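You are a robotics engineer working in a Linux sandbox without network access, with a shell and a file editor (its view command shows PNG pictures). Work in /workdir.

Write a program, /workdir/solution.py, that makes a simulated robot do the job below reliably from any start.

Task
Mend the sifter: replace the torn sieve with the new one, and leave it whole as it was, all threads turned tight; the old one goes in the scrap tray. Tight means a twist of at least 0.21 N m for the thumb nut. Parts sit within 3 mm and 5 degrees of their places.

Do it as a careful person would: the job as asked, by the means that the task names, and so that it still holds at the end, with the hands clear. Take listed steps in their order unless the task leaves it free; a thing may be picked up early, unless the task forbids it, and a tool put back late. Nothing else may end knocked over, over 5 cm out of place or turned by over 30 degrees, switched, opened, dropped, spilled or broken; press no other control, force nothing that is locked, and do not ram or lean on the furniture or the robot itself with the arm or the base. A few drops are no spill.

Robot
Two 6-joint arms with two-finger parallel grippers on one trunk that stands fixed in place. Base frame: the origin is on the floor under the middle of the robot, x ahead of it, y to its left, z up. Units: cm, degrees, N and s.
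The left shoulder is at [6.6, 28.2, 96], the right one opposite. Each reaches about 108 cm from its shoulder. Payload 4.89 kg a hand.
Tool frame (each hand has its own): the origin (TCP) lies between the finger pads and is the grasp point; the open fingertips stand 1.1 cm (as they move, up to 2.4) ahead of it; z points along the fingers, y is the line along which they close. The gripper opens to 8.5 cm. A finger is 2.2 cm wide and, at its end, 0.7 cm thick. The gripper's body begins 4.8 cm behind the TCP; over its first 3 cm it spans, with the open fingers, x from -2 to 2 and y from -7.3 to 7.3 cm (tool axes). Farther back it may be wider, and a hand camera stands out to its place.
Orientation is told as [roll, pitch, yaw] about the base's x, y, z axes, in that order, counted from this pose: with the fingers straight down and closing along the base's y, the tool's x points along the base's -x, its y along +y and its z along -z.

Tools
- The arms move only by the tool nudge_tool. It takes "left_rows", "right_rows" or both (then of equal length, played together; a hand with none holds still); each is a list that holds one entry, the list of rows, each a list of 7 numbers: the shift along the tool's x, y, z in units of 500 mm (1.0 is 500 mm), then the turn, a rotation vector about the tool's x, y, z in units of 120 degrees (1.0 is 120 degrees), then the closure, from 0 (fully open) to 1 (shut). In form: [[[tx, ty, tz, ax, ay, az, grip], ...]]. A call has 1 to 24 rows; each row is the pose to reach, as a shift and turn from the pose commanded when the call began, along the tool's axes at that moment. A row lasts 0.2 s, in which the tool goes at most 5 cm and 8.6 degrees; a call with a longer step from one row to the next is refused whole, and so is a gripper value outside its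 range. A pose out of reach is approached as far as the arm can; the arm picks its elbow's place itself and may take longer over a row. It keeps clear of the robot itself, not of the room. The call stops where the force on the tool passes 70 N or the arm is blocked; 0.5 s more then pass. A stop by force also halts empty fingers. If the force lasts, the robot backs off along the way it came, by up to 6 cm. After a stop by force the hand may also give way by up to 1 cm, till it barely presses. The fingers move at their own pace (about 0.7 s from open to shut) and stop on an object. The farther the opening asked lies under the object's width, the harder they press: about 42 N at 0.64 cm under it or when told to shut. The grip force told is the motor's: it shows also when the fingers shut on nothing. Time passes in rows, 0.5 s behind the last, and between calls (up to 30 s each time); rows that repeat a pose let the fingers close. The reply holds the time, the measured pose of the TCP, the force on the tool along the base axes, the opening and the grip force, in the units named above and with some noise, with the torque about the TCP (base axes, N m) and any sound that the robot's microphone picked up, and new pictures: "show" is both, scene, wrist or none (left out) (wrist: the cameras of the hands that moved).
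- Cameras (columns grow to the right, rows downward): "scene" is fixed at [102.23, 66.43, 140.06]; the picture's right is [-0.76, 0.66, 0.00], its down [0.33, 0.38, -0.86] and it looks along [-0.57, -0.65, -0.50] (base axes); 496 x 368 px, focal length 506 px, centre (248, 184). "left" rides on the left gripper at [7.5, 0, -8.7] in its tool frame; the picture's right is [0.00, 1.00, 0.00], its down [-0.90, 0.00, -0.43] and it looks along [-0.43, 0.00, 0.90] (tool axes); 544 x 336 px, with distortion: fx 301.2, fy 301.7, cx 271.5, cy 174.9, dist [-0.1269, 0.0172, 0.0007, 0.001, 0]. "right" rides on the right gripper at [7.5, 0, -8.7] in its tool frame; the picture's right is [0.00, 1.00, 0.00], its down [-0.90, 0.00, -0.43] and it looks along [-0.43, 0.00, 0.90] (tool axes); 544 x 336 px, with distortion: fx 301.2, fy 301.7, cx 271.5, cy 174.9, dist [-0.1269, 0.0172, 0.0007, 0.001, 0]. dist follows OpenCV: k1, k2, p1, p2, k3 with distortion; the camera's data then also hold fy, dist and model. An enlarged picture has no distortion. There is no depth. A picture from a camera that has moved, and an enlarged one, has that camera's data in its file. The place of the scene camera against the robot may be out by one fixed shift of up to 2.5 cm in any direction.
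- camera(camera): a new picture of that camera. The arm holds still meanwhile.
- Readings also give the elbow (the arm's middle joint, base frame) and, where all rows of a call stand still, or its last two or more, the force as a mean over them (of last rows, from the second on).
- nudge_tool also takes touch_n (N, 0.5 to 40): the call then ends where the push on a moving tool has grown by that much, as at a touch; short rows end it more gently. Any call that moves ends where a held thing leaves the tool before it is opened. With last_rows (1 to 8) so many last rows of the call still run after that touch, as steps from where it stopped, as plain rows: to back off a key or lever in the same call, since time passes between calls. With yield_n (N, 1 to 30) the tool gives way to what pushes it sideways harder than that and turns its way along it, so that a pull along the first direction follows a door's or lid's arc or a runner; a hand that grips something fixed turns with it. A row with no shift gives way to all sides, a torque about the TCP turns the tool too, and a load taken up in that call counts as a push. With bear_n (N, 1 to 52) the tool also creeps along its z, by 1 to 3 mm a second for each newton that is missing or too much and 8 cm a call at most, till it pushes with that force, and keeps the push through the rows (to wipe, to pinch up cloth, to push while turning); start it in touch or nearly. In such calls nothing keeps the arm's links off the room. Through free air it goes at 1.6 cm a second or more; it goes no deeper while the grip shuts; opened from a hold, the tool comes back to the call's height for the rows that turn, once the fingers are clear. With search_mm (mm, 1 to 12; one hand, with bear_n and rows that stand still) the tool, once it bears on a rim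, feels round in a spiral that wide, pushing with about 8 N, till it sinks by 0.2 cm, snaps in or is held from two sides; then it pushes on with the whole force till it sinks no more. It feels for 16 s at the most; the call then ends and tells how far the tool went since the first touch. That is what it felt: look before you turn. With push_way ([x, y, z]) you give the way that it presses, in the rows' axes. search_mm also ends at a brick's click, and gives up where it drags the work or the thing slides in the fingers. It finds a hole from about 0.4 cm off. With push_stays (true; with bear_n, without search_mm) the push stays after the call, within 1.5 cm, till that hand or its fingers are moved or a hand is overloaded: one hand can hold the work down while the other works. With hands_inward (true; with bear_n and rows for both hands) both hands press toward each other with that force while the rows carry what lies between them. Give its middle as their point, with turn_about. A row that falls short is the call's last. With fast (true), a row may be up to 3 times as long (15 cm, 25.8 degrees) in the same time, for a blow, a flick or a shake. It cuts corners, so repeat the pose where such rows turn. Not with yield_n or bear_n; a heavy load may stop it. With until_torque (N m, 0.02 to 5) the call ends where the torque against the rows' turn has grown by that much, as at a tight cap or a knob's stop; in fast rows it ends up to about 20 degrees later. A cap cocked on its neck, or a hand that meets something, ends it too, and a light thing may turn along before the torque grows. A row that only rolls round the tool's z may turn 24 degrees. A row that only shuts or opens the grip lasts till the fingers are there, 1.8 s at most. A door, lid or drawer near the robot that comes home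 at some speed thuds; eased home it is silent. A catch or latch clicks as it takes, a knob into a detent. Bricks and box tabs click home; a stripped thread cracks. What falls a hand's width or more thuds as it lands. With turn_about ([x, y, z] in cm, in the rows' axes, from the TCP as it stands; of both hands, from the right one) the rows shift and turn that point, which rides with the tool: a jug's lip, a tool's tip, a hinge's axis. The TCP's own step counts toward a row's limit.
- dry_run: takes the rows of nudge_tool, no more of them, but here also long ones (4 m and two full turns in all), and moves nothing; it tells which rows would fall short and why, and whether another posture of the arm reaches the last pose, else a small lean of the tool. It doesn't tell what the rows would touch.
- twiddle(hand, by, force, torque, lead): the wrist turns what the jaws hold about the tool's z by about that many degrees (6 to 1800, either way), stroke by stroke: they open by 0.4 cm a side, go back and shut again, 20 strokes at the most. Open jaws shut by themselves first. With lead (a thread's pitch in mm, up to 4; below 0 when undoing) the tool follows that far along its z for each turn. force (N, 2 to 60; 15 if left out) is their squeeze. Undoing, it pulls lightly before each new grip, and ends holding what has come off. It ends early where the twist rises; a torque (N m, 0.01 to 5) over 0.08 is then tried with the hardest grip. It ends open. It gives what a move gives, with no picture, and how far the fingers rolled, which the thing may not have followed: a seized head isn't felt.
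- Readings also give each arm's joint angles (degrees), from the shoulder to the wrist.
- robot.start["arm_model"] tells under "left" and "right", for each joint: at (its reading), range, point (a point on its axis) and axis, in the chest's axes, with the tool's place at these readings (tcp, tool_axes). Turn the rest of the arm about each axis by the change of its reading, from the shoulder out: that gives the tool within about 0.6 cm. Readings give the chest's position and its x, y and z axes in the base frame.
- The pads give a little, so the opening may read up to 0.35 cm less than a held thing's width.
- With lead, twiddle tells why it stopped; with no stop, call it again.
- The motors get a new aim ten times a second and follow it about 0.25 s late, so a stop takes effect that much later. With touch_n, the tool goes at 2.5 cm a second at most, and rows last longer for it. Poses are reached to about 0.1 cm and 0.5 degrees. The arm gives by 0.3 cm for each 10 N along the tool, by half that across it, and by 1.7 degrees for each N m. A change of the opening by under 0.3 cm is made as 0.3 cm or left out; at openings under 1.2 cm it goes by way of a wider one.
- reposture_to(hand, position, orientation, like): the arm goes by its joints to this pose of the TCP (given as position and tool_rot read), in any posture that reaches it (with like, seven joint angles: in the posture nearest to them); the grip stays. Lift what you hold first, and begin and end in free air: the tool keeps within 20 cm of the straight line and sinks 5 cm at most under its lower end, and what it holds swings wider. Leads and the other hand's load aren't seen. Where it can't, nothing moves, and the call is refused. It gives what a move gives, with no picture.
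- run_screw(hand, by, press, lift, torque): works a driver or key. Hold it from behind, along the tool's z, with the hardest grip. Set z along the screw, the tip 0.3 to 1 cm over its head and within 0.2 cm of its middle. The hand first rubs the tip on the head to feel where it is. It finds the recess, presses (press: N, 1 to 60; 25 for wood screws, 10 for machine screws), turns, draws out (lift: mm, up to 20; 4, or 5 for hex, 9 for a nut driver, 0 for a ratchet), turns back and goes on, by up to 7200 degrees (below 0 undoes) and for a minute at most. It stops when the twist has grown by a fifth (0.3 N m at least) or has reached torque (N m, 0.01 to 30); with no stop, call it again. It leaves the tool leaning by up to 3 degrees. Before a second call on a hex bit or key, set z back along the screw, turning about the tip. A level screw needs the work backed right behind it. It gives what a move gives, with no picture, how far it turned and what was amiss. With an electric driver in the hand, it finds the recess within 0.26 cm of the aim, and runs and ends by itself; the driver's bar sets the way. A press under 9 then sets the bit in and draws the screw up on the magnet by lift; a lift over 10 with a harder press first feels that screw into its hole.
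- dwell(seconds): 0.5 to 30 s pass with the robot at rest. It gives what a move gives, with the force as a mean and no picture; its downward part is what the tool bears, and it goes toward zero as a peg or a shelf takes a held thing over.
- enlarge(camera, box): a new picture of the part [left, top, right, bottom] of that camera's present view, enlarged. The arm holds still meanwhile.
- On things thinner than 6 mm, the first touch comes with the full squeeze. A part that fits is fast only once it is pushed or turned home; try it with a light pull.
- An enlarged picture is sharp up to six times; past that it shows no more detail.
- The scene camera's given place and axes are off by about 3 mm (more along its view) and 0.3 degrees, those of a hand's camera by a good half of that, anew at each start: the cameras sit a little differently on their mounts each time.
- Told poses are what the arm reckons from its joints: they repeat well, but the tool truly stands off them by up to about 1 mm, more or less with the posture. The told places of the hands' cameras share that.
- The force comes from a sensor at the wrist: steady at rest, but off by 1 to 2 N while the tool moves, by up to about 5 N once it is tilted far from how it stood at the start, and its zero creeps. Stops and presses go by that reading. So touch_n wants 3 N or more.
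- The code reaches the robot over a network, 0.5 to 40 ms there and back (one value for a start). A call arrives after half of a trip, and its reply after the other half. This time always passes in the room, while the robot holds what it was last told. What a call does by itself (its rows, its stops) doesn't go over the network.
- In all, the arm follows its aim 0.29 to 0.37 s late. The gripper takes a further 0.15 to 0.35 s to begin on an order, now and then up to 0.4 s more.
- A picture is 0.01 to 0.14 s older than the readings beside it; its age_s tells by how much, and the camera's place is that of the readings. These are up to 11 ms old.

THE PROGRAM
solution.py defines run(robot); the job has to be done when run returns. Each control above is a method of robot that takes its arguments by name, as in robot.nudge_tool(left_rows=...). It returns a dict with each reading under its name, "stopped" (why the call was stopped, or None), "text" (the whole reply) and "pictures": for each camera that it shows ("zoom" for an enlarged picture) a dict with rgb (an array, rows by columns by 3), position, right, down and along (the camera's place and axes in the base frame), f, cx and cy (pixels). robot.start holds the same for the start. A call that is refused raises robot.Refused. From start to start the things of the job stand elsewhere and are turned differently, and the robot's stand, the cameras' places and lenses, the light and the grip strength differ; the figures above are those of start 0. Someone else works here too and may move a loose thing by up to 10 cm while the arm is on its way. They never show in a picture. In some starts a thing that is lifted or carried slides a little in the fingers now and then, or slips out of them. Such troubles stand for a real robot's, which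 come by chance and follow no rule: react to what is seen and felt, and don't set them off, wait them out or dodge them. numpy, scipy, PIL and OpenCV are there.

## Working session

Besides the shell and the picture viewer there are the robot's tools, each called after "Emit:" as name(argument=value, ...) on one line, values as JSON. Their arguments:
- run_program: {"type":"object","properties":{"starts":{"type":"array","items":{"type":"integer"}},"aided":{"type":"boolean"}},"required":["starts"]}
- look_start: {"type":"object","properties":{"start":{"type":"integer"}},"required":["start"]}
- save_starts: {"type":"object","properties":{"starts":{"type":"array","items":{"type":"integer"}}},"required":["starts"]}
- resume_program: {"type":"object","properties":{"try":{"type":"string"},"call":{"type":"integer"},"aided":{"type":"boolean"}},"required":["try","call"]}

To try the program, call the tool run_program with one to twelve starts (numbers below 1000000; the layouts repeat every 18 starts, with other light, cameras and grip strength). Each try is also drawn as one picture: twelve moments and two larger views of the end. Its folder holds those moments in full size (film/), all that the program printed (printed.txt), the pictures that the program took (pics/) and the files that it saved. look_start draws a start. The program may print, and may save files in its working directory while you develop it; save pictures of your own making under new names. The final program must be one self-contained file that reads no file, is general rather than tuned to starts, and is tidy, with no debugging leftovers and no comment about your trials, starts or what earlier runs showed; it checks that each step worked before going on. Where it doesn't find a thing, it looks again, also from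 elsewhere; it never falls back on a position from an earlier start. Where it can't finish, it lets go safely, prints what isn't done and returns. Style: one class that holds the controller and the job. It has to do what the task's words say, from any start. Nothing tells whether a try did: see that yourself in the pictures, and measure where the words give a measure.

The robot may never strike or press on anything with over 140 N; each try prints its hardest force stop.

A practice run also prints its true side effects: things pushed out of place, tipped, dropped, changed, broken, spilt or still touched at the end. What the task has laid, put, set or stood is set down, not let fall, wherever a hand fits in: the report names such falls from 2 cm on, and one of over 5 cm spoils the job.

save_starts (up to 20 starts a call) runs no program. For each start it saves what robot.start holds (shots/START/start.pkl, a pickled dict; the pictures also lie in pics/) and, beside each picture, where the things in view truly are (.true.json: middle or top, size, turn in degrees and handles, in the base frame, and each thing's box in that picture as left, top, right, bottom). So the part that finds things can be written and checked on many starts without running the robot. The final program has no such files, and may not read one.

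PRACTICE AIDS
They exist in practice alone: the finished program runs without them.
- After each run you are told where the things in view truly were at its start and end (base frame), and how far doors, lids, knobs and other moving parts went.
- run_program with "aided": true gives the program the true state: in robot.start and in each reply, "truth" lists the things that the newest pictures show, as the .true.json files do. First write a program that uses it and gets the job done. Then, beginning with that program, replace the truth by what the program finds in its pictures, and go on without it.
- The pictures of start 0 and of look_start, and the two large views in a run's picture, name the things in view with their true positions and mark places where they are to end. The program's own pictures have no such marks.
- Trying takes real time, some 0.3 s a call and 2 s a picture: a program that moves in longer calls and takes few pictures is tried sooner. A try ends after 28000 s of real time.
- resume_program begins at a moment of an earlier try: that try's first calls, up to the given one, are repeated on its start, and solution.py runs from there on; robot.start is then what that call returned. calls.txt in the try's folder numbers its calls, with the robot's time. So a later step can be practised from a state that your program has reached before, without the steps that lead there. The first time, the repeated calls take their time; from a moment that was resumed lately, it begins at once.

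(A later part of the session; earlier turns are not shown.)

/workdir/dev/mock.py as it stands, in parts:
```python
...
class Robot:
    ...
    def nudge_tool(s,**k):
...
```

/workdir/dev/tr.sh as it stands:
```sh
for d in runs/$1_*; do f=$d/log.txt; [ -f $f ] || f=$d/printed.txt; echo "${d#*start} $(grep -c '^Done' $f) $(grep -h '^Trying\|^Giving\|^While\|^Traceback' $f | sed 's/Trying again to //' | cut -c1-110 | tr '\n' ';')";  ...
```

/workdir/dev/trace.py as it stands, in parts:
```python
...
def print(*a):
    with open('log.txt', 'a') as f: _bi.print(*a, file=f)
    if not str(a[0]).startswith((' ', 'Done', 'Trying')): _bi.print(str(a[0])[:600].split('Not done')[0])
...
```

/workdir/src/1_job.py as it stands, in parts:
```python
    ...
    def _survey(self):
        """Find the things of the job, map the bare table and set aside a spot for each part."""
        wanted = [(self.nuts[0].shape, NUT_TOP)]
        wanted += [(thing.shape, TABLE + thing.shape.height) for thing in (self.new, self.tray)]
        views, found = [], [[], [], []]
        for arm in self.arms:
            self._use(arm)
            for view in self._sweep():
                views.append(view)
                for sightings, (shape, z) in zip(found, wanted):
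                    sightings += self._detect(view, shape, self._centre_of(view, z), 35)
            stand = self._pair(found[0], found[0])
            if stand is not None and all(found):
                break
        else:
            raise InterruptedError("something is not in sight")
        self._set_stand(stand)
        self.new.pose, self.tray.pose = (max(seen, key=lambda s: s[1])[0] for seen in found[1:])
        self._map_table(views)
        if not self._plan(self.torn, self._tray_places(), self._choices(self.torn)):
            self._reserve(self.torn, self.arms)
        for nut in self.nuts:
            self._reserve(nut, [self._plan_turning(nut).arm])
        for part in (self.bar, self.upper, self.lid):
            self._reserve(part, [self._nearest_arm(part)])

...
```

Emit:
run_program(starts=[8024,8025,8026,8027,8028,8029,8030,8031,8032,8033,8034,8040])

```text
start 8024: the program ran to its end; ended at 946 s after 514 calls; force stops 0; side effects: none; picture: runs/055_start8024/film.png
truly, at the start (base frame, cm): sifter stand middle [77.5, 10.8, 86.0], turned -86.0 degrees; sieve pan middle [77.5, 10.8, 79.7], turned -86.0 degrees; blue sieve middle [77.5, 10.8, 82.9], turned -86.0 degrees; new sieve middle [63.2, 28.4, 77.9], turned 38.0 degrees; red sieve middle [77.5, 10.8, 89.3], turned -86.0 degrees; sieve lid middle [77.5, 10.8, 92.2], turned -86.0 degrees; clamp bar middle [77.5, 10.8, 94.4], turned -86.0 degrees; thumb nut middle [77.1, 18.8, 95.9], turned -86.0 degrees; thumb nut middle [78.0, 2.8, 95.9], turned -86.0 degrees; torn sieve middle [77.5, 10.8, 86.1], turned -86.0 degrees; scrap tray top [87.0, -12.0, 76.4], turned -45.0 degrees
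truly, at the end (base frame, cm): sifter stand middle [77.6, 11.1, 86.0], turned -87.0 degrees; sieve pan middle [77.7, 11.0, 79.7], turned -87.0 degrees; blue sieve middle [77.7, 11.0, 82.9], turned -87.0 degrees; new sieve middle [77.7, 11.0, 86.1], turned -55.0 degrees; red sieve middle [77.7, 11.0, 89.3], turned -87.0 degrees; sieve lid middle [77.8, 11.0, 92.2], turned -87.0 degrees; clamp bar middle [77.6, 11.1, 94.5], turned -87.0 degrees; thumb nut middle [77.2, 19.1, 95.9], turned -6.0 degrees; thumb nut middle [78.1, 3.1, 96.0], turned 29.0 degrees; torn sieve middle [87.1, -12.0, 78.3], turned 25.0 degrees

start 8025: the program ran to its end; ended at 917 s after 503 calls; force stops 0; side effects: none; picture: runs/055_start8025/film.png
truly, at the start (base frame, cm): sifter stand middle [72.0, 5.2, 86.0], turned -81.0 degrees; sieve pan middle [72.0, 5.2, 79.7], turned -81.0 degrees; blue sieve middle [72.0, 5.2, 82.9], turned -81.0 degrees; new sieve middle [57.8, 24.4, 77.9], turned 155.0 degrees; red sieve middle [72.0, 5.2, 89.3], turned -81.0 degrees; sieve lid middle [72.0, 5.2, 92.2], turned -81.0 degrees; clamp bar middle [72.0, 5.2, 94.4], turned -81.0 degrees; thumb nut middle [70.7, 13.1, 95.9], turned -81.0 degrees; thumb nut middle [73.3, -2.7, 95.9], turned -81.0 degrees; torn sieve middle [72.0, 5.2, 86.1], turned -81.0 degrees; scrap tray top [94.0, -12.0, 76.4], turned -45.0 degrees
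truly, at the end (base frame, cm): sifter stand middle [73.3, 5.5, 86.0], turned -91.0 degrees; sieve pan middle [73.4, 5.4, 79.7], turned -91.0 degrees; blue sieve middle [73.4, 5.4, 82.9], turned -91.0 degrees; new sieve middle [73.4, 5.4, 86.1], turned 61.0 degrees; red sieve middle [73.4, 5.4, 89.3], turned -91.0 degrees; sieve lid middle [73.5, 5.4, 92.2], turned -92.0 degrees; clamp bar middle [73.4, 5.6, 94.4], turned -91.0 degrees; thumb nut middle [73.5, 13.5, 95.9], turned -4.0 degrees; thumb nut middle [73.2, -2.5, 95.9], turned -9.0 degrees; torn sieve middle [93.8, -12.0, 78.3], turned -56.0 degrees; scrap tray top [94.0, -12.0, 76.4], turned -45.0 degrees

start 8026: the program ran to its end; ended at 922 s after 505 calls; force stops 0; side effects: none; picture: runs/055_start8026/film.png
truly, at the start (base frame, cm): sifter stand middle [64.6, 2.9, 86.0], turned -18.0 degrees; sieve pan middle [64.6, 2.9, 79.7], turned -18.0 degrees; blue sieve middle [64.6, 2.9, 82.9], turned -18.0 degrees; new sieve middle [56.8, 32.6, 77.9], turned -139.0 degrees; red sieve middle [64.6, 2.9, 89.3], turned -18.0 degrees; sieve lid middle [64.6, 2.9, 92.2], turned -18.0 degrees; clamp bar middle [64.6, 2.9, 94.4], turned -18.0 degrees; thumb nut middle [57.0, 5.3, 95.9], turned -18.0 degrees; thumb nut middle [72.2, 0.5, 95.9], turned -18.0 degrees; torn sieve middle [64.6, 2.9, 86.1], turned -18.0 degrees; scrap tray top [83.4, -8.5, 76.4], turned -45.0 degrees
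truly, at the end (base frame, cm): sifter stand middle [64.9, 3.2, 86.0], turned -19.0 degrees; sieve pan middle [64.9, 3.2, 79.7], turned -19.0 degrees; blue sieve middle [64.9, 3.2, 82.9], turned -19.0 degrees; new sieve middle [64.9, 3.2, 86.1], turned -156.0 degrees; red sieve middle [64.9, 3.2, 89.4], turned -19.0 degrees; sieve lid middle [65.0, 3.2, 92.2], turned -20.0 degrees; clamp bar middle [64.9, 3.2, 94.5], turned -19.0 degrees; thumb nut middle [57.3, 5.8, 96.0], turned 93.0 degrees; thumb nut middle [72.5, 0.5, 95.9], turned 69.0 degrees; torn sieve middle [83.2, -8.7, 78.3], turned -6.0 degrees; scrap tray top [83.4, -8.5, 76.4], turned -45.0 degrees

start 8027: the program ran to its end; ended at 1203 s after 629 calls; force stops 0; side effects: none; picture: runs/055_start8027/film.png
truly, at the start (base frame, cm): sifter stand middle [79.7, 4.4, 86.0], turned -51.0 degrees; sieve pan middle [79.7, 4.4, 79.7], turned -51.0 degrees; blue sieve middle [79.7, 4.4, 82.9], turned -51.0 degrees; new sieve middle [82.7, 24.7, 77.9], turned 7.0 degrees; red sieve middle [79.7, 4.4, 89.3], turned -51.0 degrees; sieve lid middle [79.7, 4.4, 92.2], turned -51.0 degrees; clamp bar middle [79.7, 4.4, 94.4], turned -51.0 degrees; thumb nut middle [74.6, 10.6, 95.9], turned -51.0 degrees; thumb nut middle [84.7, -1.8, 95.9], turned -51.0 degrees; torn sieve middle [79.7, 4.4, 86.1], turned -51.0 degrees; scrap tray top [101.1, -12.0, 76.4], turned -45.0 degrees
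truly, at the end (base frame, cm): sifter stand middle [79.9, 3.7, 86.0], turned -52.0 degrees; sieve pan middle [79.8, 3.7, 79.7], turned -53.0 degrees; blue sieve middle [79.8, 3.6, 82.9], turned -53.0 degrees; new sieve middle [79.8, 3.6, 86.2], turned -45.0 degrees; red sieve middle [79.8, 3.6, 89.4], turned -51.0 degrees; sieve lid middle [79.7, 3.6, 92.3], turned -51.0 degrees; clamp bar middle [79.8, 3.7, 94.5], turned -52.0 degrees; thumb nut middle [75.0, 10.0, 96.0], turned 61.0 degrees; thumb nut middle [84.8, -2.6, 96.0], turned 68.0 degrees; torn sieve middle [100.8, -12.0, 78.3], turned -26.0 degrees; scrap tray top [101.1, -12.0, 76.4], turned -45.0 degrees

start 8028: the program ran to its end; ended at 895 s after 490 calls; force stops 0; side effects: none; picture: runs/055_start8028/film.png
truly, at the start (base frame, cm): sifter stand middle [55.7, 17.3, 86.0], turned -62.0 degrees; sieve pan middle [55.7, 17.3, 79.7], turned -62.0 degrees; blue sieve middle [55.7, 17.3, 82.9], turned -62.0 degrees; new sieve middle [36.6, 32.4, 77.9], turned -114.0 degrees; red sieve middle [55.7, 17.3, 89.3], turned -62.0 degrees; sieve lid middle [55.7, 17.3, 92.2], turned -62.0 degrees; clamp bar middle [55.7, 17.3, 94.4], turned -62.0 degrees; thumb nut middle [51.8, 24.4, 95.9], turned -62.0 degrees; thumb nut middle [59.5, 10.3, 95.9], turned -62.0 degrees; torn sieve middle [55.7, 17.3, 86.1], turned -62.0 degrees; scrap tray top [79.9, -5.0, 76.4], turned -45.0 degrees
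truly, at the end (base frame, cm): sifter stand middle [55.5, 17.4, 86.0], turned -62.0 degrees; sieve pan middle [55.6, 17.3, 79.7], turned -61.0 degrees; blue sieve middle [55.6, 17.4, 82.9], turned -61.0 degrees; new sieve middle [55.6, 17.4, 86.2], turned -178.0 degrees; red sieve middle [55.6, 17.4, 89.4], turned -60.0 degrees; sieve lid middle [55.6, 17.5, 92.2], turned -62.0 degrees; clamp bar middle [55.5, 17.4, 94.5], turned -62.0 degrees; thumb nut middle [51.7, 24.4, 96.0], turned 38.0 degrees; thumb nut middle [59.3, 10.3, 95.9], turned 23.0 degrees; torn sieve middle [80.0, -4.8, 78.3], turned -45.0 degrees

start 8029: the program ran to its end; ended at 978 s after 536 calls; force stops 0; side effects: none; picture: runs/055_start8029/film.png
truly, at the start (base frame, cm): sifter stand middle [83.1, 21.3, 86.0], turned -122.0 degrees; sieve pan middle [83.1, 21.3, 79.7], turned -122.0 degrees; blue sieve middle [83.1, 21.3, 82.9], turned -122.0 degrees; new sieve middle [60.6, 24.7, 77.9], turned 167.0 degrees; red sieve middle [83.1, 21.3, 89.3], turned -122.0 degrees; sieve lid middle [83.1, 21.3, 92.2], turned -122.0 degrees; clamp bar middle [83.1, 21.3, 94.4], turned -122.0 degrees; thumb nut middle [87.4, 28.1, 95.9], turned -122.0 degrees; thumb nut middle [78.8, 14.6, 95.9], turned -122.0 degrees; torn sieve middle [83.1, 21.3, 86.1], turned -122.0 degrees; scrap tray top [94.0, -12.0, 76.4], turned -45.0 degrees
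truly, at the end (base frame, cm): sifter stand middle [82.9, 21.5, 86.0], turned -123.0 degrees; sieve pan middle [82.8, 21.6, 79.7], turned -123.0 degrees; blue sieve middle [82.8, 21.6, 82.9], turned -123.0 degrees; new sieve middle [82.8, 21.6, 86.1], turned -138.0 degrees; red sieve middle [82.8, 21.6, 89.3], turned -123.0 degrees; sieve lid middle [82.8, 21.7, 92.2], turned -123.0 degrees; clamp bar middle [82.9, 21.5, 94.4], turned -123.0 degrees; thumb nut middle [87.3, 28.2, 95.9], turned -31.0 degrees; thumb nut middle [78.5, 14.8, 95.9], turned -39.0 degrees; torn sieve middle [93.6, -12.2, 78.3], turned -175.0 degrees; scrap tray top [94.0, -12.0, 76.4], turned -45.0 degrees

start 8030: the program ran to its end; ended at 857 s after 482 calls; force stops 0; side effects: none; picture: runs/055_start8030/film.png
truly, at the start (base frame, cm): sifter stand middle [66.5, 19.6, 86.0], turned -53.0 degrees; sieve pan middle [66.5, 19.6, 79.7], turned -53.0 degrees; blue sieve middle [66.5, 19.6, 82.9], turned -53.0 degrees; new sieve middle [50.2, 37.3, 77.9], turned 60.0 degrees; red sieve middle [66.5, 19.6, 89.3], turned -53.0 degrees; sieve lid middle [66.5, 19.6, 92.2], turned -53.0 degrees; clamp bar middle [66.5, 19.6, 94.4], turned -53.0 degrees; thumb nut middle [61.7, 26.0, 95.9], turned -53.0 degrees; thumb nut middle [71.4, 13.3, 95.9], turned -53.0 degrees; torn sieve middle [66.5, 19.6, 86.1], turned -53.0 degrees; scrap tray top [87.0, -5.0, 76.4], turned -45.0 degrees
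truly, at the end (base frame, cm): sifter stand middle [66.7, 19.8, 86.0], turned -53.0 degrees; sieve pan middle [66.8, 19.9, 79.7], turned -53.0 degrees; blue sieve middle [66.8, 19.9, 82.9], turned -53.0 degrees; new sieve middle [66.8, 19.9, 86.1], turned 6.0 degrees; red sieve middle [66.8, 19.9, 89.3], turned -54.0 degrees; sieve lid middle [66.8, 19.9, 92.2], turned -53.0 degrees; clamp bar middle [66.7, 19.8, 94.4], turned -53.0 degrees; thumb nut middle [61.8, 26.2, 95.9], turned 35.0 degrees; thumb nut middle [71.5, 13.4, 95.9], turned 33.0 degrees; torn sieve middle [87.0, -4.7, 78.3], turned -114.0 degrees; scrap tray top [87.0, -5.0, 76.4], turned -45.0 degrees

start 8031: the program ran to its end; ended at 890 s after 494 calls; force stops 0; side effects: none; picture: runs/055_start8031/film.png
truly, at the start (base frame, cm): sifter stand middle [56.5, 10.3, 86.0], turned -14.0 degrees; sieve pan middle [56.5, 10.3, 79.7], turned -14.0 degrees; blue sieve middle [56.5, 10.3, 82.9], turned -14.0 degrees; new sieve middle [68.1, 35.9, 77.9], turned -71.0 degrees; red sieve middle [56.5, 10.3, 89.3], turned -14.0 degrees; sieve lid middle [56.5, 10.3, 92.2], turned -14.0 degrees; clamp bar middle [56.5, 10.3, 94.4], turned -14.0 degrees; thumb nut middle [48.7, 12.2, 95.9], turned -14.0 degrees; thumb nut middle [64.3, 8.4, 95.9], turned -14.0 degrees; torn sieve middle [56.5, 10.3, 86.1], turned -14.0 degrees; scrap tray top [79.9, -5.0, 76.4], turned -45.0 degrees
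truly, at the end (base frame, cm): sifter stand middle [56.4, 10.3, 86.0], turned -14.0 degrees; sieve pan middle [56.4, 10.4, 79.7], turned -14.0 degrees; blue sieve middle [56.4, 10.4, 82.9], turned -14.0 degrees; new sieve middle [56.4, 10.4, 86.1], turned -87.0 degrees; red sieve middle [56.4, 10.4, 89.3], turned -14.0 degrees; sieve lid middle [56.4, 10.4, 92.2], turned -14.0 degrees; clamp bar middle [56.4, 10.3, 94.5], turned -14.0 degrees; thumb nut middle [48.7, 12.3, 95.9], turned 71.0 degrees; thumb nut middle [64.2, 8.4, 96.0], turned 103.0 degrees; torn sieve middle [79.8, -5.0, 78.3], turned -35.0 degrees; scrap tray top [79.9, -5.0, 76.4], turned -45.0 degrees

start 8032: the program ran to its end; ended at 896 s after 482 calls; force stops 0; side effects: none; picture: runs/055_start8032/film.png
truly, at the start (base frame, cm): sifter stand middle [61.1, 11.4, 86.0], turned -112.0 degrees; sieve pan middle [61.1, 11.4, 79.7], turned -112.0 degrees; blue sieve middle [61.1, 11.4, 82.9], turned -112.0 degrees; new sieve middle [40.4, 22.3, 77.9], turned -3.0 degrees; red sieve middle [61.1, 11.4, 89.3], turned -112.0 degrees; sieve lid middle [61.1, 11.4, 92.2], turned -112.0 degrees; clamp bar middle [61.1, 11.4, 94.4], turned -112.0 degrees; thumb nut middle [64.1, 18.8, 95.9], turned -112.0 degrees; thumb nut middle [58.2, 3.9, 95.9], turned -112.0 degrees; torn sieve middle [61.1, 11.4, 86.1], turned -112.0 degrees; scrap tray top [79.9, -12.0, 76.4], turned -45.0 degrees
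truly, at the end (base frame, cm): sifter stand middle [61.1, 11.2, 86.0], turned -112.0 degrees; sieve pan middle [61.0, 11.2, 79.7], turned -113.0 degrees; blue sieve middle [60.9, 11.2, 82.9], turned -113.0 degrees; new sieve middle [60.9, 11.2, 86.1], turned 65.0 degrees; red sieve middle [60.9, 11.2, 89.3], turned -113.0 degrees; sieve lid middle [60.9, 11.2, 92.2], turned -112.0 degrees; clamp bar middle [61.0, 11.3, 94.4], turned -112.0 degrees; thumb nut middle [64.1, 18.6, 95.9], turned -26.0 degrees; thumb nut middle [58.0, 3.8, 95.9], turned -26.0 degrees; torn sieve middle [80.1, -11.7, 78.3], turned -166.0 degrees; scrap tray top [79.9, -12.0, 76.4], turned -45.0 degrees

start 8033: the program ran to its end; ended at 923 s after 510 calls; force stops 0; side effects: none; picture: runs/055_start8033/film.png
truly, at the start (base frame, cm): sifter stand middle [65.0, 9.4, 86.0], turned -31.0 degrees; sieve pan middle [65.0, 9.4, 79.7], turned -31.0 degrees; blue sieve middle [65.0, 9.4, 82.9], turned -31.0 degrees; new sieve middle [49.8, 29.5, 77.9], turned -17.0 degrees; red sieve middle [65.0, 9.4, 89.3], turned -31.0 degrees; sieve lid middle [65.0, 9.4, 92.2], turned -31.0 degrees; clamp bar middle [65.0, 9.4, 94.4], turned -31.0 degrees; thumb nut middle [58.1, 13.5, 95.9], turned -31.0 degrees; thumb nut middle [71.9, 5.3, 95.9], turned -31.0 degrees; torn sieve middle [65.0, 9.4, 86.1], turned -31.0 degrees; scrap tray top [87.0, -5.0, 76.4], turned -45.0 degrees
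truly, at the end (base frame, cm): sifter stand middle [65.1, 9.6, 86.0], turned -31.0 degrees; sieve pan middle [65.1, 9.5, 79.7], turned -31.0 degrees; blue sieve middle [65.1, 9.5, 82.9], turned -31.0 degrees; new sieve middle [65.1, 9.5, 86.1], turned -47.0 degrees; red sieve middle [65.1, 9.5, 89.3], turned -29.0 degrees; sieve lid middle [65.1, 9.5, 92.2], turned -31.0 degrees; clamp bar middle [65.0, 9.5, 94.4], turned -31.0 degrees; thumb nut middle [58.2, 13.6, 95.9], turned 58.0 degrees; thumb nut middle [72.0, 5.5, 95.9], turned 59.0 degrees; torn sieve middle [86.8, -4.9, 78.3], turned -96.0 degrees; scrap tray top [87.0, -5.0, 76.4], turned -45.0 degrees

start 8034: the program ran to its end; ended at 955 s after 519 calls; force stops 0; side effects: none; picture: runs/055_start8034/film.png
truly, at the start (base frame, cm): sifter stand middle [74.5, 17.3, 86.0], turned -101.0 degrees; sieve pan middle [74.5, 17.3, 79.7], turned -101.0 degrees; blue sieve middle [74.5, 17.3, 82.9], turned -101.0 degrees; new sieve middle [66.9, 40.7, 77.9], turned -91.0 degrees; red sieve middle [74.5, 17.3, 89.3], turned -101.0 degrees; sieve lid middle [74.5, 17.3, 92.2], turned -101.0 degrees; clamp bar middle [74.5, 17.3, 94.4], turned -101.0 degrees; thumb nut middle [76.0, 25.2, 95.9], turned -101.0 degrees; thumb nut middle [73.0, 9.5, 95.9], turned -101.0 degrees; torn sieve middle [74.5, 17.3, 86.1], turned -101.0 degrees; scrap tray top [101.1, -5.0, 76.4], turned -45.0 degrees
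truly, at the end (base frame, cm): sifter stand middle [74.6, 17.5, 86.0], turned -100.0 degrees; sieve pan middle [74.7, 17.5, 79.7], turned -101.0 degrees; blue sieve middle [74.7, 17.5, 82.9], turned -101.0 degrees; new sieve middle [74.7, 17.5, 86.1], turned -13.0 degrees; red sieve middle [74.7, 17.5, 89.3], turned -102.0 degrees; sieve lid middle [74.6, 17.6, 92.2], turned -100.0 degrees; clamp bar middle [74.7, 17.5, 94.4], turned -100.0 degrees; thumb nut middle [76.0, 25.4, 95.9], turned -15.0 degrees; thumb nut middle [73.2, 9.6, 95.9], turned -17.0 degrees; torn sieve middle [101.0, -5.2, 78.3], turned -134.0 degrees; scrap tray top [101.1, -5.0, 76.4], turned -45.0 degrees

start 8040: the program ran to its end; ended at 999 s after 523 calls; force stops 0; side effects: none; picture: runs/055_start8040/film.png
truly, at the start (base frame, cm): sifter stand middle [75.9, 15.8, 86.0], turned -59.0 degrees; sieve pan middle [75.9, 15.8, 79.7], turned -59.0 degrees; blue sieve middle [75.9, 15.8, 82.9], turned -59.0 degrees; new sieve middle [63.8, 34.9, 77.9], turned -14.0 degrees; red sieve middle [75.9, 15.8, 89.3], turned -59.0 degrees; sieve lid middle [75.9, 15.8, 92.2], turned -59.0 degrees; clamp bar middle [75.9, 15.8, 94.4], turned -59.0 degrees; thumb nut middle [71.7, 22.7, 95.9], turned -59.0 degrees; thumb nut middle [80.0, 9.0, 95.9], turned -59.0 degrees; torn sieve middle [75.9, 15.8, 86.1], turned -59.0 degrees; scrap tray top [94.0, -12.0, 76.4], turned -45.0 degrees
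truly, at the end (base frame, cm): sifter stand middle [75.7, 15.9, 86.0], turned -58.0 degrees; sieve pan middle [75.6, 15.9, 79.7], turned -57.0 degrees; blue sieve middle [75.6, 15.9, 82.9], turned -57.0 degrees; new sieve middle [75.6, 15.9, 86.1], turned -72.0 degrees; red sieve middle [75.6, 15.9, 89.3], turned -56.0 degrees; sieve lid middle [75.6, 15.8, 92.2], turned -60.0 degrees; clamp bar middle [75.6, 15.9, 94.5], turned -58.0 degrees; thumb nut middle [71.4, 22.7, 96.0], turned 53.0 degrees; thumb nut middle [80.0, 9.1, 95.9], turned 166.0 degrees; torn sieve middle [93.8, -12.0, 78.3], turned -105.0 degrees
```

```bash
cd /workdir; sh dev/tr.sh 055; grep -n "set_stand\|CK" runs/055_start8025/log.txt | sed 's/ -> None//; s/0.00|0.0 0.0//' | awk '{printf "%s | ", $0} END{print ""}' | sed 's/  */ /g; s/set_stand//g' | cut -c1-2500
```

```text
8024 13 put on the new sieve: the new sieve is not where it was;
8025 13 
8026 13 
8027 13 
8028 13 
8029 13 put the torn sieve in the tray: the torn sieve is not where it was;
8030 13 
8031 13 put on the clamp bar: the clamp bar does not go home;
8032 13 
8033 13 
8034 13 
8040 13 screw the second nut tight: the fingers have missed the second nut;
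1: CK 0 find the sifter, the new sieve and the tray | 20: 29.7 c13 (<71.93 5.09 -80.3>) | 27: CK 13 unscrew the first nut | 42: 76.0 c38 (<71.92 5.09 -80.3>) | 48: 87.3 c44 (<71.94 5.10 -80.3>) | 54: 98.3 c50 (<71.92 5.11 -80.3>) | 60: 109.5 c56 (<71.91 5.09 -80.3>) | 66: 121.4 c62 (<71.91 5.11 -80.3>) | 73: 136.5 c70 (<71.92 5.12 -80.3>) | 87: CK 89 unscrew the second nut | 94: 193.9 c100 (<71.92 5.12 -80.3>) | 100: 205.4 c106 (<71.95 5.11 -80.3>) | 106: 216.5 c112 (<71.92 5.10 -80.3>) | 112: 227.8 c118 (<71.92 5.12 -80.3>) | 118: 238.9 c124 (<71.88 5.12 -80.3>) | 125: 253.8 c132 (<71.91 5.11 -80.3>) | 139: CK 151 take off the clamp bar | 153: CK 170 take off the lid | 167: CK 189 take off the upper sieve | 181: CK 208 put the torn sieve in the tray | 204: CK 249 put on the new sieve | 219: CK 271 put on the upper sieve | 234: CK 295 put on the lid | 249: CK 317 put on the clamp bar | 257: 608.5 c331 (<72.01 5.21 -80.7>) | 266: CK 342 screw the first nut tight | 281: 673.0 c368 (<72.10 5.29 -80.7>) | 287: 684.2 c374 (<72.09 5.31 -80.7>) | 293: 696.2 c380 (<72.08 5.31 -80.7>) | 299: 707.3 c386 (<72.11 5.33 -80.7>) | 305: 719.6 c392 (<72.09 5.41 -80.7>) | 311: 732.1 c398 (<72.08 5.42 -80.7>) | 317: 740.2 c404 (<72.10 5.38 -80.7>) | 323: 750.0 c410 (<72.08 5.41 -80.7>) | 329: 760.2 c416 (<72.08 5.41 -80.7>) | 335: CK 422 screw the second nut tight | 350: 817.5 c448 (<72.15 5.38 -80.7>) | 356: 828.5 c454 (<72.13 5.38 -80.7>) | 362: 839.6 c460 (<72.08 5.35 -80.7>) | 368: 851.0 c466 (<72.09 5.36 -80.7>) | 374: 863.1 c472 (<72.07 5.33 -80.7>) | 380: 874.6 c478 (<72.09 5.35 -80.7>) | 386: 882.1 c484 (<72.10 5.33 -80.7>) | 392: 891.8 c490 (<72.08 5.34 -80.7>) | 398: 904.4 c496 (<72.12 5.42 -80.7>) | 
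```

```bash
cd /workdir; tail -22 runs/055_start8025/log.txt | grep -v "detect\|regrip\|set_stand" | cut -c1-170; echo; tail -22 runs/055_start8024/log.txt | grep -v "detect\|regrip\|set_stand" | cut -c1-170; tail -4 runs/055_start8025/calls.txt
```

```text
   879.0 c481 turn(second nut left[-184,136] -111.20 23) -> False <73.20 -2.60 97.94|-0.2 -0.1 25.0> F[1.4, -0.8, -0.3] T0.0 w2.92/19
   882.1 c483 turn(second nut left[-184,136] 111.55) -> False <73.14 -2.56 97.96|-0.1 -0.0 136.6> F[0.0, -0.3, -0.7] T-0.04 w4.24/0
   884.7 c486 close_on(second nut 2.60) -> None <73.25 -2.68 97.99|-0.1 0.0 135.7> F[-1.9, -2.2, -1.1] T-0.03 w2.96/19
   889.1 c487 turn(second nut left[-184,136] -320.00 6) -> True <73.11 -2.62 97.93|-0.2 0.0 33.2> F[0.0, -0.4, -0.1] T-0.08 w2.92/18
   891.8 c489 turn(second nut left[-184,136] 59.50) -> False <73.11 -2.62 97.94|-0.1 0.1 93.1> F[1.2, 0.0, -1.0] T-0.04 w4.28/0
   894.7 c492 close_on(second nut 0.00) -> None <73.20 -2.57 97.96|-0.1 0.0 93.1> F[0.4, 0.0, -0.6] T-0.01 w2.92/41
   901.7 c493 turn(second nut left[-184,136] -47 2) -> True <73.23 -2.48 97.97|0.0 0.0 65.8> F[0.4, 0.2, -0.4] T-0.1 w2.92/41
   904.4 c495 turn(second nut left[-184,136] 59.40) -> False <73.23 -2.49 97.98|0.0 0.0 125.6> F[0.5, -0.2, 0.1] T-0.03 w4.24/0
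   907.1 c498 close_on(second nut 0.00) -> None <73.21 -2.50 97.88|0.1 0.0 126.0> F[-0.5, -2.1, 0.0] T-0.07 w2.92/40
   908.2 c499 turn(second nut left[-184,136] -47 2) -> True <73.19 -2.51 97.88|0.1 0.0 123.2> F[1.0, -0.8, -0.9] T-0.2 w2.92/41
   912.1 c502 release() -> None <73.18 -2.51 100.18|0.1 0.0 123.8> F[1.6, -0.2, -1.4] T-0.05 w4.20/0
Done: screw the second nut tight

   911.2 c492 turn(second nut left[-179,141] -111.30 23) -> False <77.93 3.15 97.97|-0.1 0.3 29.5> F[-2.5, -0.2, 0.1] T0.0 w3.00/16
   914.3 c494 turn(second nut left[-179,141] 111.63) -> False <77.98 3.20 97.98|0.1 0.2 141.5> F[0.1, 0.7, -0.2] T-0.02 w4.32/0
   916.8 c497 close_on(second nut 2.60) -> None <78.07 3.10 97.94|0.1 -0.3 140.8> F[-2.4, -0.5, -0.3] T-0.02 w2.91/17
   920.3 c498 turn(second nut left[-179,141] -320.00 6) -> True <77.99 3.07 97.92|0.1 0.3 61.8> F[-0.9, 0.8, -0.3] T-0.13 w2.91/17
   923.2 c500 turn(second nut left[-179,141] 59.90) -> False <77.98 3.07 98.00|0.2 0.1 121.9> F[0.0, 0.9, -0.6] T-0.02 w4.23/0
   925.7 c503 close_on(second nut 0.00) -> None <78.10 3.07 97.82|0.3 -0.1 121.7> F[0.4, -1.8, -0.4] T-0.01 w2.91/43
   930.2 c504 turn(second nut left[-179,141] -47 2) -> True <78.11 3.06 97.82|0.3 -0.2 106.4> F[-1.9, -0.6, 0.0] T-0.19 w2.91/43
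   932.6 c506 turn(second nut left[-179,141] 34.23) -> False <78.11 3.05 97.80|0.2 -0.2 141.1> F[-0.2, 0.9, -1.0] T-0.01 w4.29/0
   935.4 c509 close_on(second nut 0.00) -> None <78.09 3.14 97.98|-0.2 0.0 141.0> F[-0.5, -0.5, 0.7] T0.0 w2.97/42
   937.6 c510 turn(second nut left[-179,141] -47 2) -> True <78.08 3.14 97.98|-0.1 0.0 134.1> F[0.7, 1.6, -0.5] T-0.18 w2.88/43
   941.3 c513 release() -> None <78.08 3.13 100.20|-0.1 0.0 134.7> F[0.1, 0.7, -1.0] T-0.03 w4.20/0
Done: screw the second nut tight
500 909.7 s nudge_tool
501 910.6 s nudge_tool
502 912.1 s nudge_tool
503 916.8 s nudge_tool
```

```bash
cd /workdir; cat > /tmp/tq.py <<'E'
import re,glob,sys
for f in sorted(glob.glob('runs/05[3-9]*/log.txt')):
    out=[]
    for l in open(f):
        m=re.search(r'turn\((\w+) nut \S+ -47 2\) -> (\w+) <(\S+) (\S+) (\S+)\|(\S+) (\S+) (\S+)> F\[(.*?)\] T(\S+)',l)
        if m:
            F=eval(m[9]); out.append('%s%s %.2f %.0fN %.0f°'%(m[1][0],m[2][0],float(m[10]),(F[0]**2+F[1]**2)**.5,(y0-float(m[8]))%360))
        m=re.search(r'close_on.*\|\S+ \S+ (\S+)>',l)
        if m: y0=float(m[1])
    print(f[14:18],' | '.join(out))
E
python /tmp/tq.py
```

```text
8000 fT -0.13 2N 17° | fT -0.08 2N 6° | sT -0.13 2N 18° | sT -0.21 2N 1°
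8001 fT -0.06 2N 16° | fT -0.23 2N 1° | sT -0.10 3N 21° | sT -0.29 1N 2°
8002 fT -0.10 2N 22° | fT -0.27 2N 10° | sT -0.22 1N 18° | sT -0.17 2N 34°
8003 fT -0.24 0N 24° | fT -0.37 0N 2° | sT -0.25 3N 16° | sT -0.27 1N 2°
8004 fT -0.15 1N 13° | fT -0.24 1N 3° | sT -0.33 2N 30° | sT -0.35 1N 1°
8005 fT -0.23 1N 25° | fT -0.15 1N 8° | sT -0.16 1N 20° | sT -0.25 3N 3°
8006 fT -0.23 1N 15° | fT -0.29 1N 3° | sT -0.05 1N 15° | sT -0.28 1N 1°
8007 fT -0.22 1N 42° | fT -0.19 1N 5° | sT -0.17 1N 16° | sT -0.23 1N 4°
8008 fT -0.28 0N 32° | fT -0.25 0N 1° | sT -0.22 1N 24° | sT -0.28 1N 1°
8009 fT -0.18 1N 27° | fT -0.07 1N 5° | sT -0.26 1N 20° | sT -0.22 3N 1°
8010 fT -0.23 0N 33° | fT -0.11 0N 5° | sT -0.13 1N 23° | sT -0.21 0N 1°
8011 fT -0.22 2N 16° | fT -0.24 1N 2° | sT -0.08 0N 18° | sT -0.20 0N 7°
8012 fT -0.12 0N 20° | fT -0.36 1N 2° | sT -0.20 1N 15° | sT -0.24 2N 4°
8013 fT -0.17 1N 44° | fT -0.07 2N 3° | sT -0.30 1N 25° | sT -0.26 0N 1°
8014 fT -0.20 1N 36° | fT -0.28 1N 2° | sT -0.32 2N 23° | sT -0.32 1N 3°
8015 fT -0.28 2N 27° | fT -0.29 1N 1° | sT -0.23 0N 11° | sT -0.29 1N 1°
8016 fT -0.14 2N 17° | fT -0.29 1N 1° | sT -0.16 1N 22° | sT -0.19 0N 6°
8017 fT -0.24 0N 34° | fT -0.29 1N 12° | sT -0.21 0N 16° | sT 0.01 2N 4°
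8018 fT -0.30 3N 28° | fT -0.35 2N 3° | sT -0.18 2N 16° | sT -0.31 1N 3°
8019 fT -0.26 1N 19° | fT -0.35 0N 16° | sT -0.18 3N 18° | sT -0.24 0N 4°
8020 fT -0.03 1N 46° | fT -0.21 1N 11° | sT -0.21 2N 18° | sT -0.37 1N 2°
8021 fT -0.14 0N 16° | fT -0.15 0N 5° | sT -0.17 0N 29° | sT -0.28 1N 1°
8022 fT -0.17 1N 17° | fT -0.20 1N 1° | sT -0.27 1N 31° | sT -0.13 1N 3°
8023 fT -0.15 2N 31° | fT -0.14 2N 5° | sT -0.30 3N 18° | sT -0.18 1N 2°
8024 fT -0.21 1N 43° | fT -0.38 1N 25° | sT -0.19 2N 15° | sT -0.18 2N 7°
8025 fT -0.32 0N 21° | fT -0.34 2N 1° | sT -0.10 0N 27° | sT -0.20 1N 3°
8026 fT -0.27 1N 29° | fT -0.19 1N 2° | sT -0.13 1N 13° | sT -0.24 1N 2°
8027 fT -0.14 0N 32° | fT -0.40 0N 9° | sT -0.13 3N 25° | sT -0.25 0N 2°
8028 fT -0.23 0N 33° | fT -0.17 0N 12° | sT -0.29 1N 25° | sT -0.27 1N 6°
8029 fT -0.21 0N 18° | fT -0.27 1N 1° | sT -0.08 1N 12° | sT -0.20 1N 5°
8030 fT -0.21 1N 16° | fT -0.29 1N 2° | sT -0.11 1N 16° | sT -0.27 1N 7°
8031 fT -0.28 2N 19° | fT -0.30 1N 1° | sT -0.20 1N 16° | sT -0.27 2N 1°
8032 fT -0.17 0N 13° | fT -0.11 0N 2° | sT -0.20 0N 16° | sT -0.30 0N 2°
8033 fT -0.20 2N 17° | fT -0.24 1N 1° | sT -0.26 1N 25° | sT -0.27 1N 1°
8034 fT -0.23 1N 20° | fT -0.16 0N 4° | sT -0.28 1N 16° | sT -0.26 2N 6°
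8040 fT -0.17 1N 11° | fT -0.18 2N 2° | sT -0.17 0N 17° | sT -0.19 1N 2°
```

```bash
cd /workdir; cat > solution.py <<'E'
import numpy as np
def run(robot):
    s=robot.start; arm='left' if s['left_grip_force']>5 else 'right'
    print(arm,s[arm+'_grip_force'],s[arm+'_ft_torque'])
    out=[]
    for i in range(22):
        r=robot.nudge_tool(**{arm+'_rows':[[[0,0,0,0,0,1.5/120,1]]+[[0,0,0,0,0,3/120,1]]*3]},show='scene' if i%3==2 else 'none')
        t=[x for x in r.get('truth') or [] if 'stand' in x['name']]
        out.append('%.0f:%.2f%s'%(r[arm+'_tool_rot'][2],r[arm+'_ft_torque'][2],(' [stand %s]'%t[0]['yaw']) if t and i%3==2 else ''))
    print(' '.join(out))
E
grep -n "close_on(second nut 0.00)" runs/055_start8024/log.txt runs/055_start8028/log.txt runs/055_start8030/log.txt | cut -c1-120 | grep -v ":[0-9][0-9]:\|:1[0-9][0-9]:"
```

```text
runs/055_start8024/log.txt:404:   925.7 c503 close_on(second nut 0.00) -> None <78.10 3.07 97.82|0.3 -0.1 121.7> F[0.4, 
runs/055_start8024/log.txt:410:   935.4 c509 close_on(second nut 0.00) -> None <78.09 3.14 97.98|-0.2 0.0 141.0> F[-0.5,
runs/055_start8028/log.txt:390:   872.4 c479 close_on(second nut 0.00) -> None <59.32 10.31 97.93|-0.2 -0.2 98.9> F[0.0,
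runs/055_start8028/log.txt:396:   884.1 c485 close_on(second nut 0.00) -> None <59.33 10.31 97.95|-0.2 0.0 133.7> F[0.2,
runs/055_start8030/log.txt:385:   836.7 c471 close_on(second nut 0.00) -> None <71.57 13.36 97.89|0.0 -0.1 104.5> F[-1.3
runs/055_start8030/log.txt:391:   846.5 c477 close_on(second nut 0.00) -> None <71.63 13.42 97.89|0.1 -0.1 147.3> F[-0.6
```

Emit:
resume_program(try="055_start8025", call=492, aided=true)

```text
start 8025: the program ran to its end; ended at 927 s after 22 calls; force stops 0; side effects: sieve nut is still touched; picture: runs/056_start8025/film.png
truly, at the start (base frame, cm): sifter stand middle [72.0, 5.2, 86.0], turned -81.0 degrees; sieve pan middle [72.0, 5.2, 79.7], turned -81.0 degrees; blue sieve middle [72.0, 5.2, 82.9], turned -81.0 degrees; new sieve middle [57.8, 24.4, 77.9], turned 155.0 degrees; red sieve middle [72.0, 5.2, 89.3], turned -81.0 degrees; sieve lid middle [72.0, 5.2, 92.2], turned -81.0 degrees; clamp bar middle [72.0, 5.2, 94.4], turned -81.0 degrees; thumb nut middle [70.7, 13.1, 95.9], turned -81.0 degrees; thumb nut middle [73.3, -2.7, 95.9], turned -81.0 degrees; torn sieve middle [72.0, 5.2, 86.1], turned -81.0 degrees; scrap tray top [94.0, -12.0, 76.4], turned -45.0 degrees
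truly, at the end (base frame, cm): sifter stand middle [76.4, 4.9, 86.0], turned -113.0 degrees; sieve pan middle [76.4, 4.8, 79.8], turned -113.0 degrees; blue sieve middle [76.4, 4.8, 83.0], turned -113.0 degrees; new sieve middle [76.4, 4.8, 86.2], turned 39.0 degrees; red sieve middle [76.5, 4.8, 89.4], turned -113.0 degrees; sieve lid middle [76.5, 4.7, 92.2], turned -114.0 degrees; clamp bar middle [76.5, 4.9, 94.5], turned -113.0 degrees; thumb nut middle [79.5, 12.2, 95.9], turned -26.0 degrees; thumb nut middle [73.3, -2.5, 95.9], turned -38.0 degrees; torn sieve middle [93.8, -12.0, 78.3], turned -56.0 degrees; scrap tray top [94.0, -12.0, 76.4], turned -45.0 degrees; scrap tray middle [94.0, -12.0, 77.5], turned -45.0 degrees; oval steel dish middle [109.8, 8.7, 76.8], turned 53.0 degrees
left 40.8 [0.07, 0.03, -0.01]
91:0.09 87:0.12 85:0.11 [stand -82.0] 82:0.19 79:0.26 76:0.22 [stand -82.0] 73:0.22 70:0.23 67:0.21 [stand -89.0] 64:0.27 61:0.20 58:0.16 [stand -95.0] 55:0.19 52:0.21 49:0.22 [stand -101.0] 46:0.26 43:0.22 40:0.20 [stand -106.0] 37:0.19 34:0.22 31:0.38 [stand -113.0] 28:0.39
```

```bash
cd /workdir; ls -t dev | tr '\n' ' '; echo; grep -l "torque" dev/*.py /tmp/*.py 2>/dev/null | tr '\n' ' '; echo; ls runs | awk -F_ '{c[$1]++} END{for(k in c) printf "%s:%d ",k,c[k]}' | tr ' ' '\n' | sort | tr '\n' ' '; echo; for d in runs/0[0-4]*; do n=$(wc -l < $d/solution.py); if [ $n -lt 400 ] || grep -q "_restore(robot, '" $d/solution.py; then echo "$d $n $(grep -c -i 'torque' $d/solution.py) $(wc -l < $d/printed.txt)"; fi; done
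```

```text
tr.sh trace.py stress.py fnd.py st.py off.py bench.py bench_mk.py x.py mkx.sh regl.py reask.py ask.py rep.py evalg.py x_nest.py show.py mock.py tt.py a4.py redo.py a3.py a2.py a1.py ed.py t1.py tops.py cs.py e7.py crop.py e6.py e5.py e4.py e3.py base.py e2.py kin.py e1.py 
dev/base.py dev/e4.py dev/e6.py dev/trace.py /tmp/e5.py /tmp/s.py /tmp/solution_049.py /tmp/x_torque.py 
002:1 003:1 004:1 005:1 006:1 007:1 008:1 009:1 010:1 011:1 012:2 013:2 014:2 015:4 016:2 017:1 018:1 019:1 020:6 021:1 022:1 023:1 024:1 025:7 026:1 027:1 028:1 029:1 030:1 031:1 032:1 033:12 034:1 035:1 036:12 037:12 046:8 047:1 048:12 049:12 050:12 051:12 052:12 053:12 054:12 055:12 056:1 
runs/002_start0 58 1 26
runs/003_start0 63 1 29
runs/004_start0 90 2 61
runs/005_start0 122 3 59
runs/006_start0 75 2 7
runs/007_start0 78 2 21
runs/008_start0 76 2 17
runs/009_start0 89 4 33
runs/010_start0 87 4 42
runs/011_start0 84 2 3
runs/017_start125 1258 8 0
runs/018_start125 1257 6 8
runs/019_start125 1252 6 1
runs/021_start1082 1382 6 22
runs/022_start1082 1383 6 23
runs/023_start1082 1390 6 28
runs/024_start1082 1396 6 10
runs/026_start2024 1398 8 0
runs/027_start2024 1401 11 0
runs/028_start2024 1401 10 0
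runs/029_start2024 1400 10 0
runs/030_start2024 1407 8 17
runs/031_start2024 1411 8 18
runs/032_start2024 1432 8 18
runs/034_start2024 1442 8 22
runs/035_start2024 1444 8 23
runs/047_start3027 1492 9 6
```

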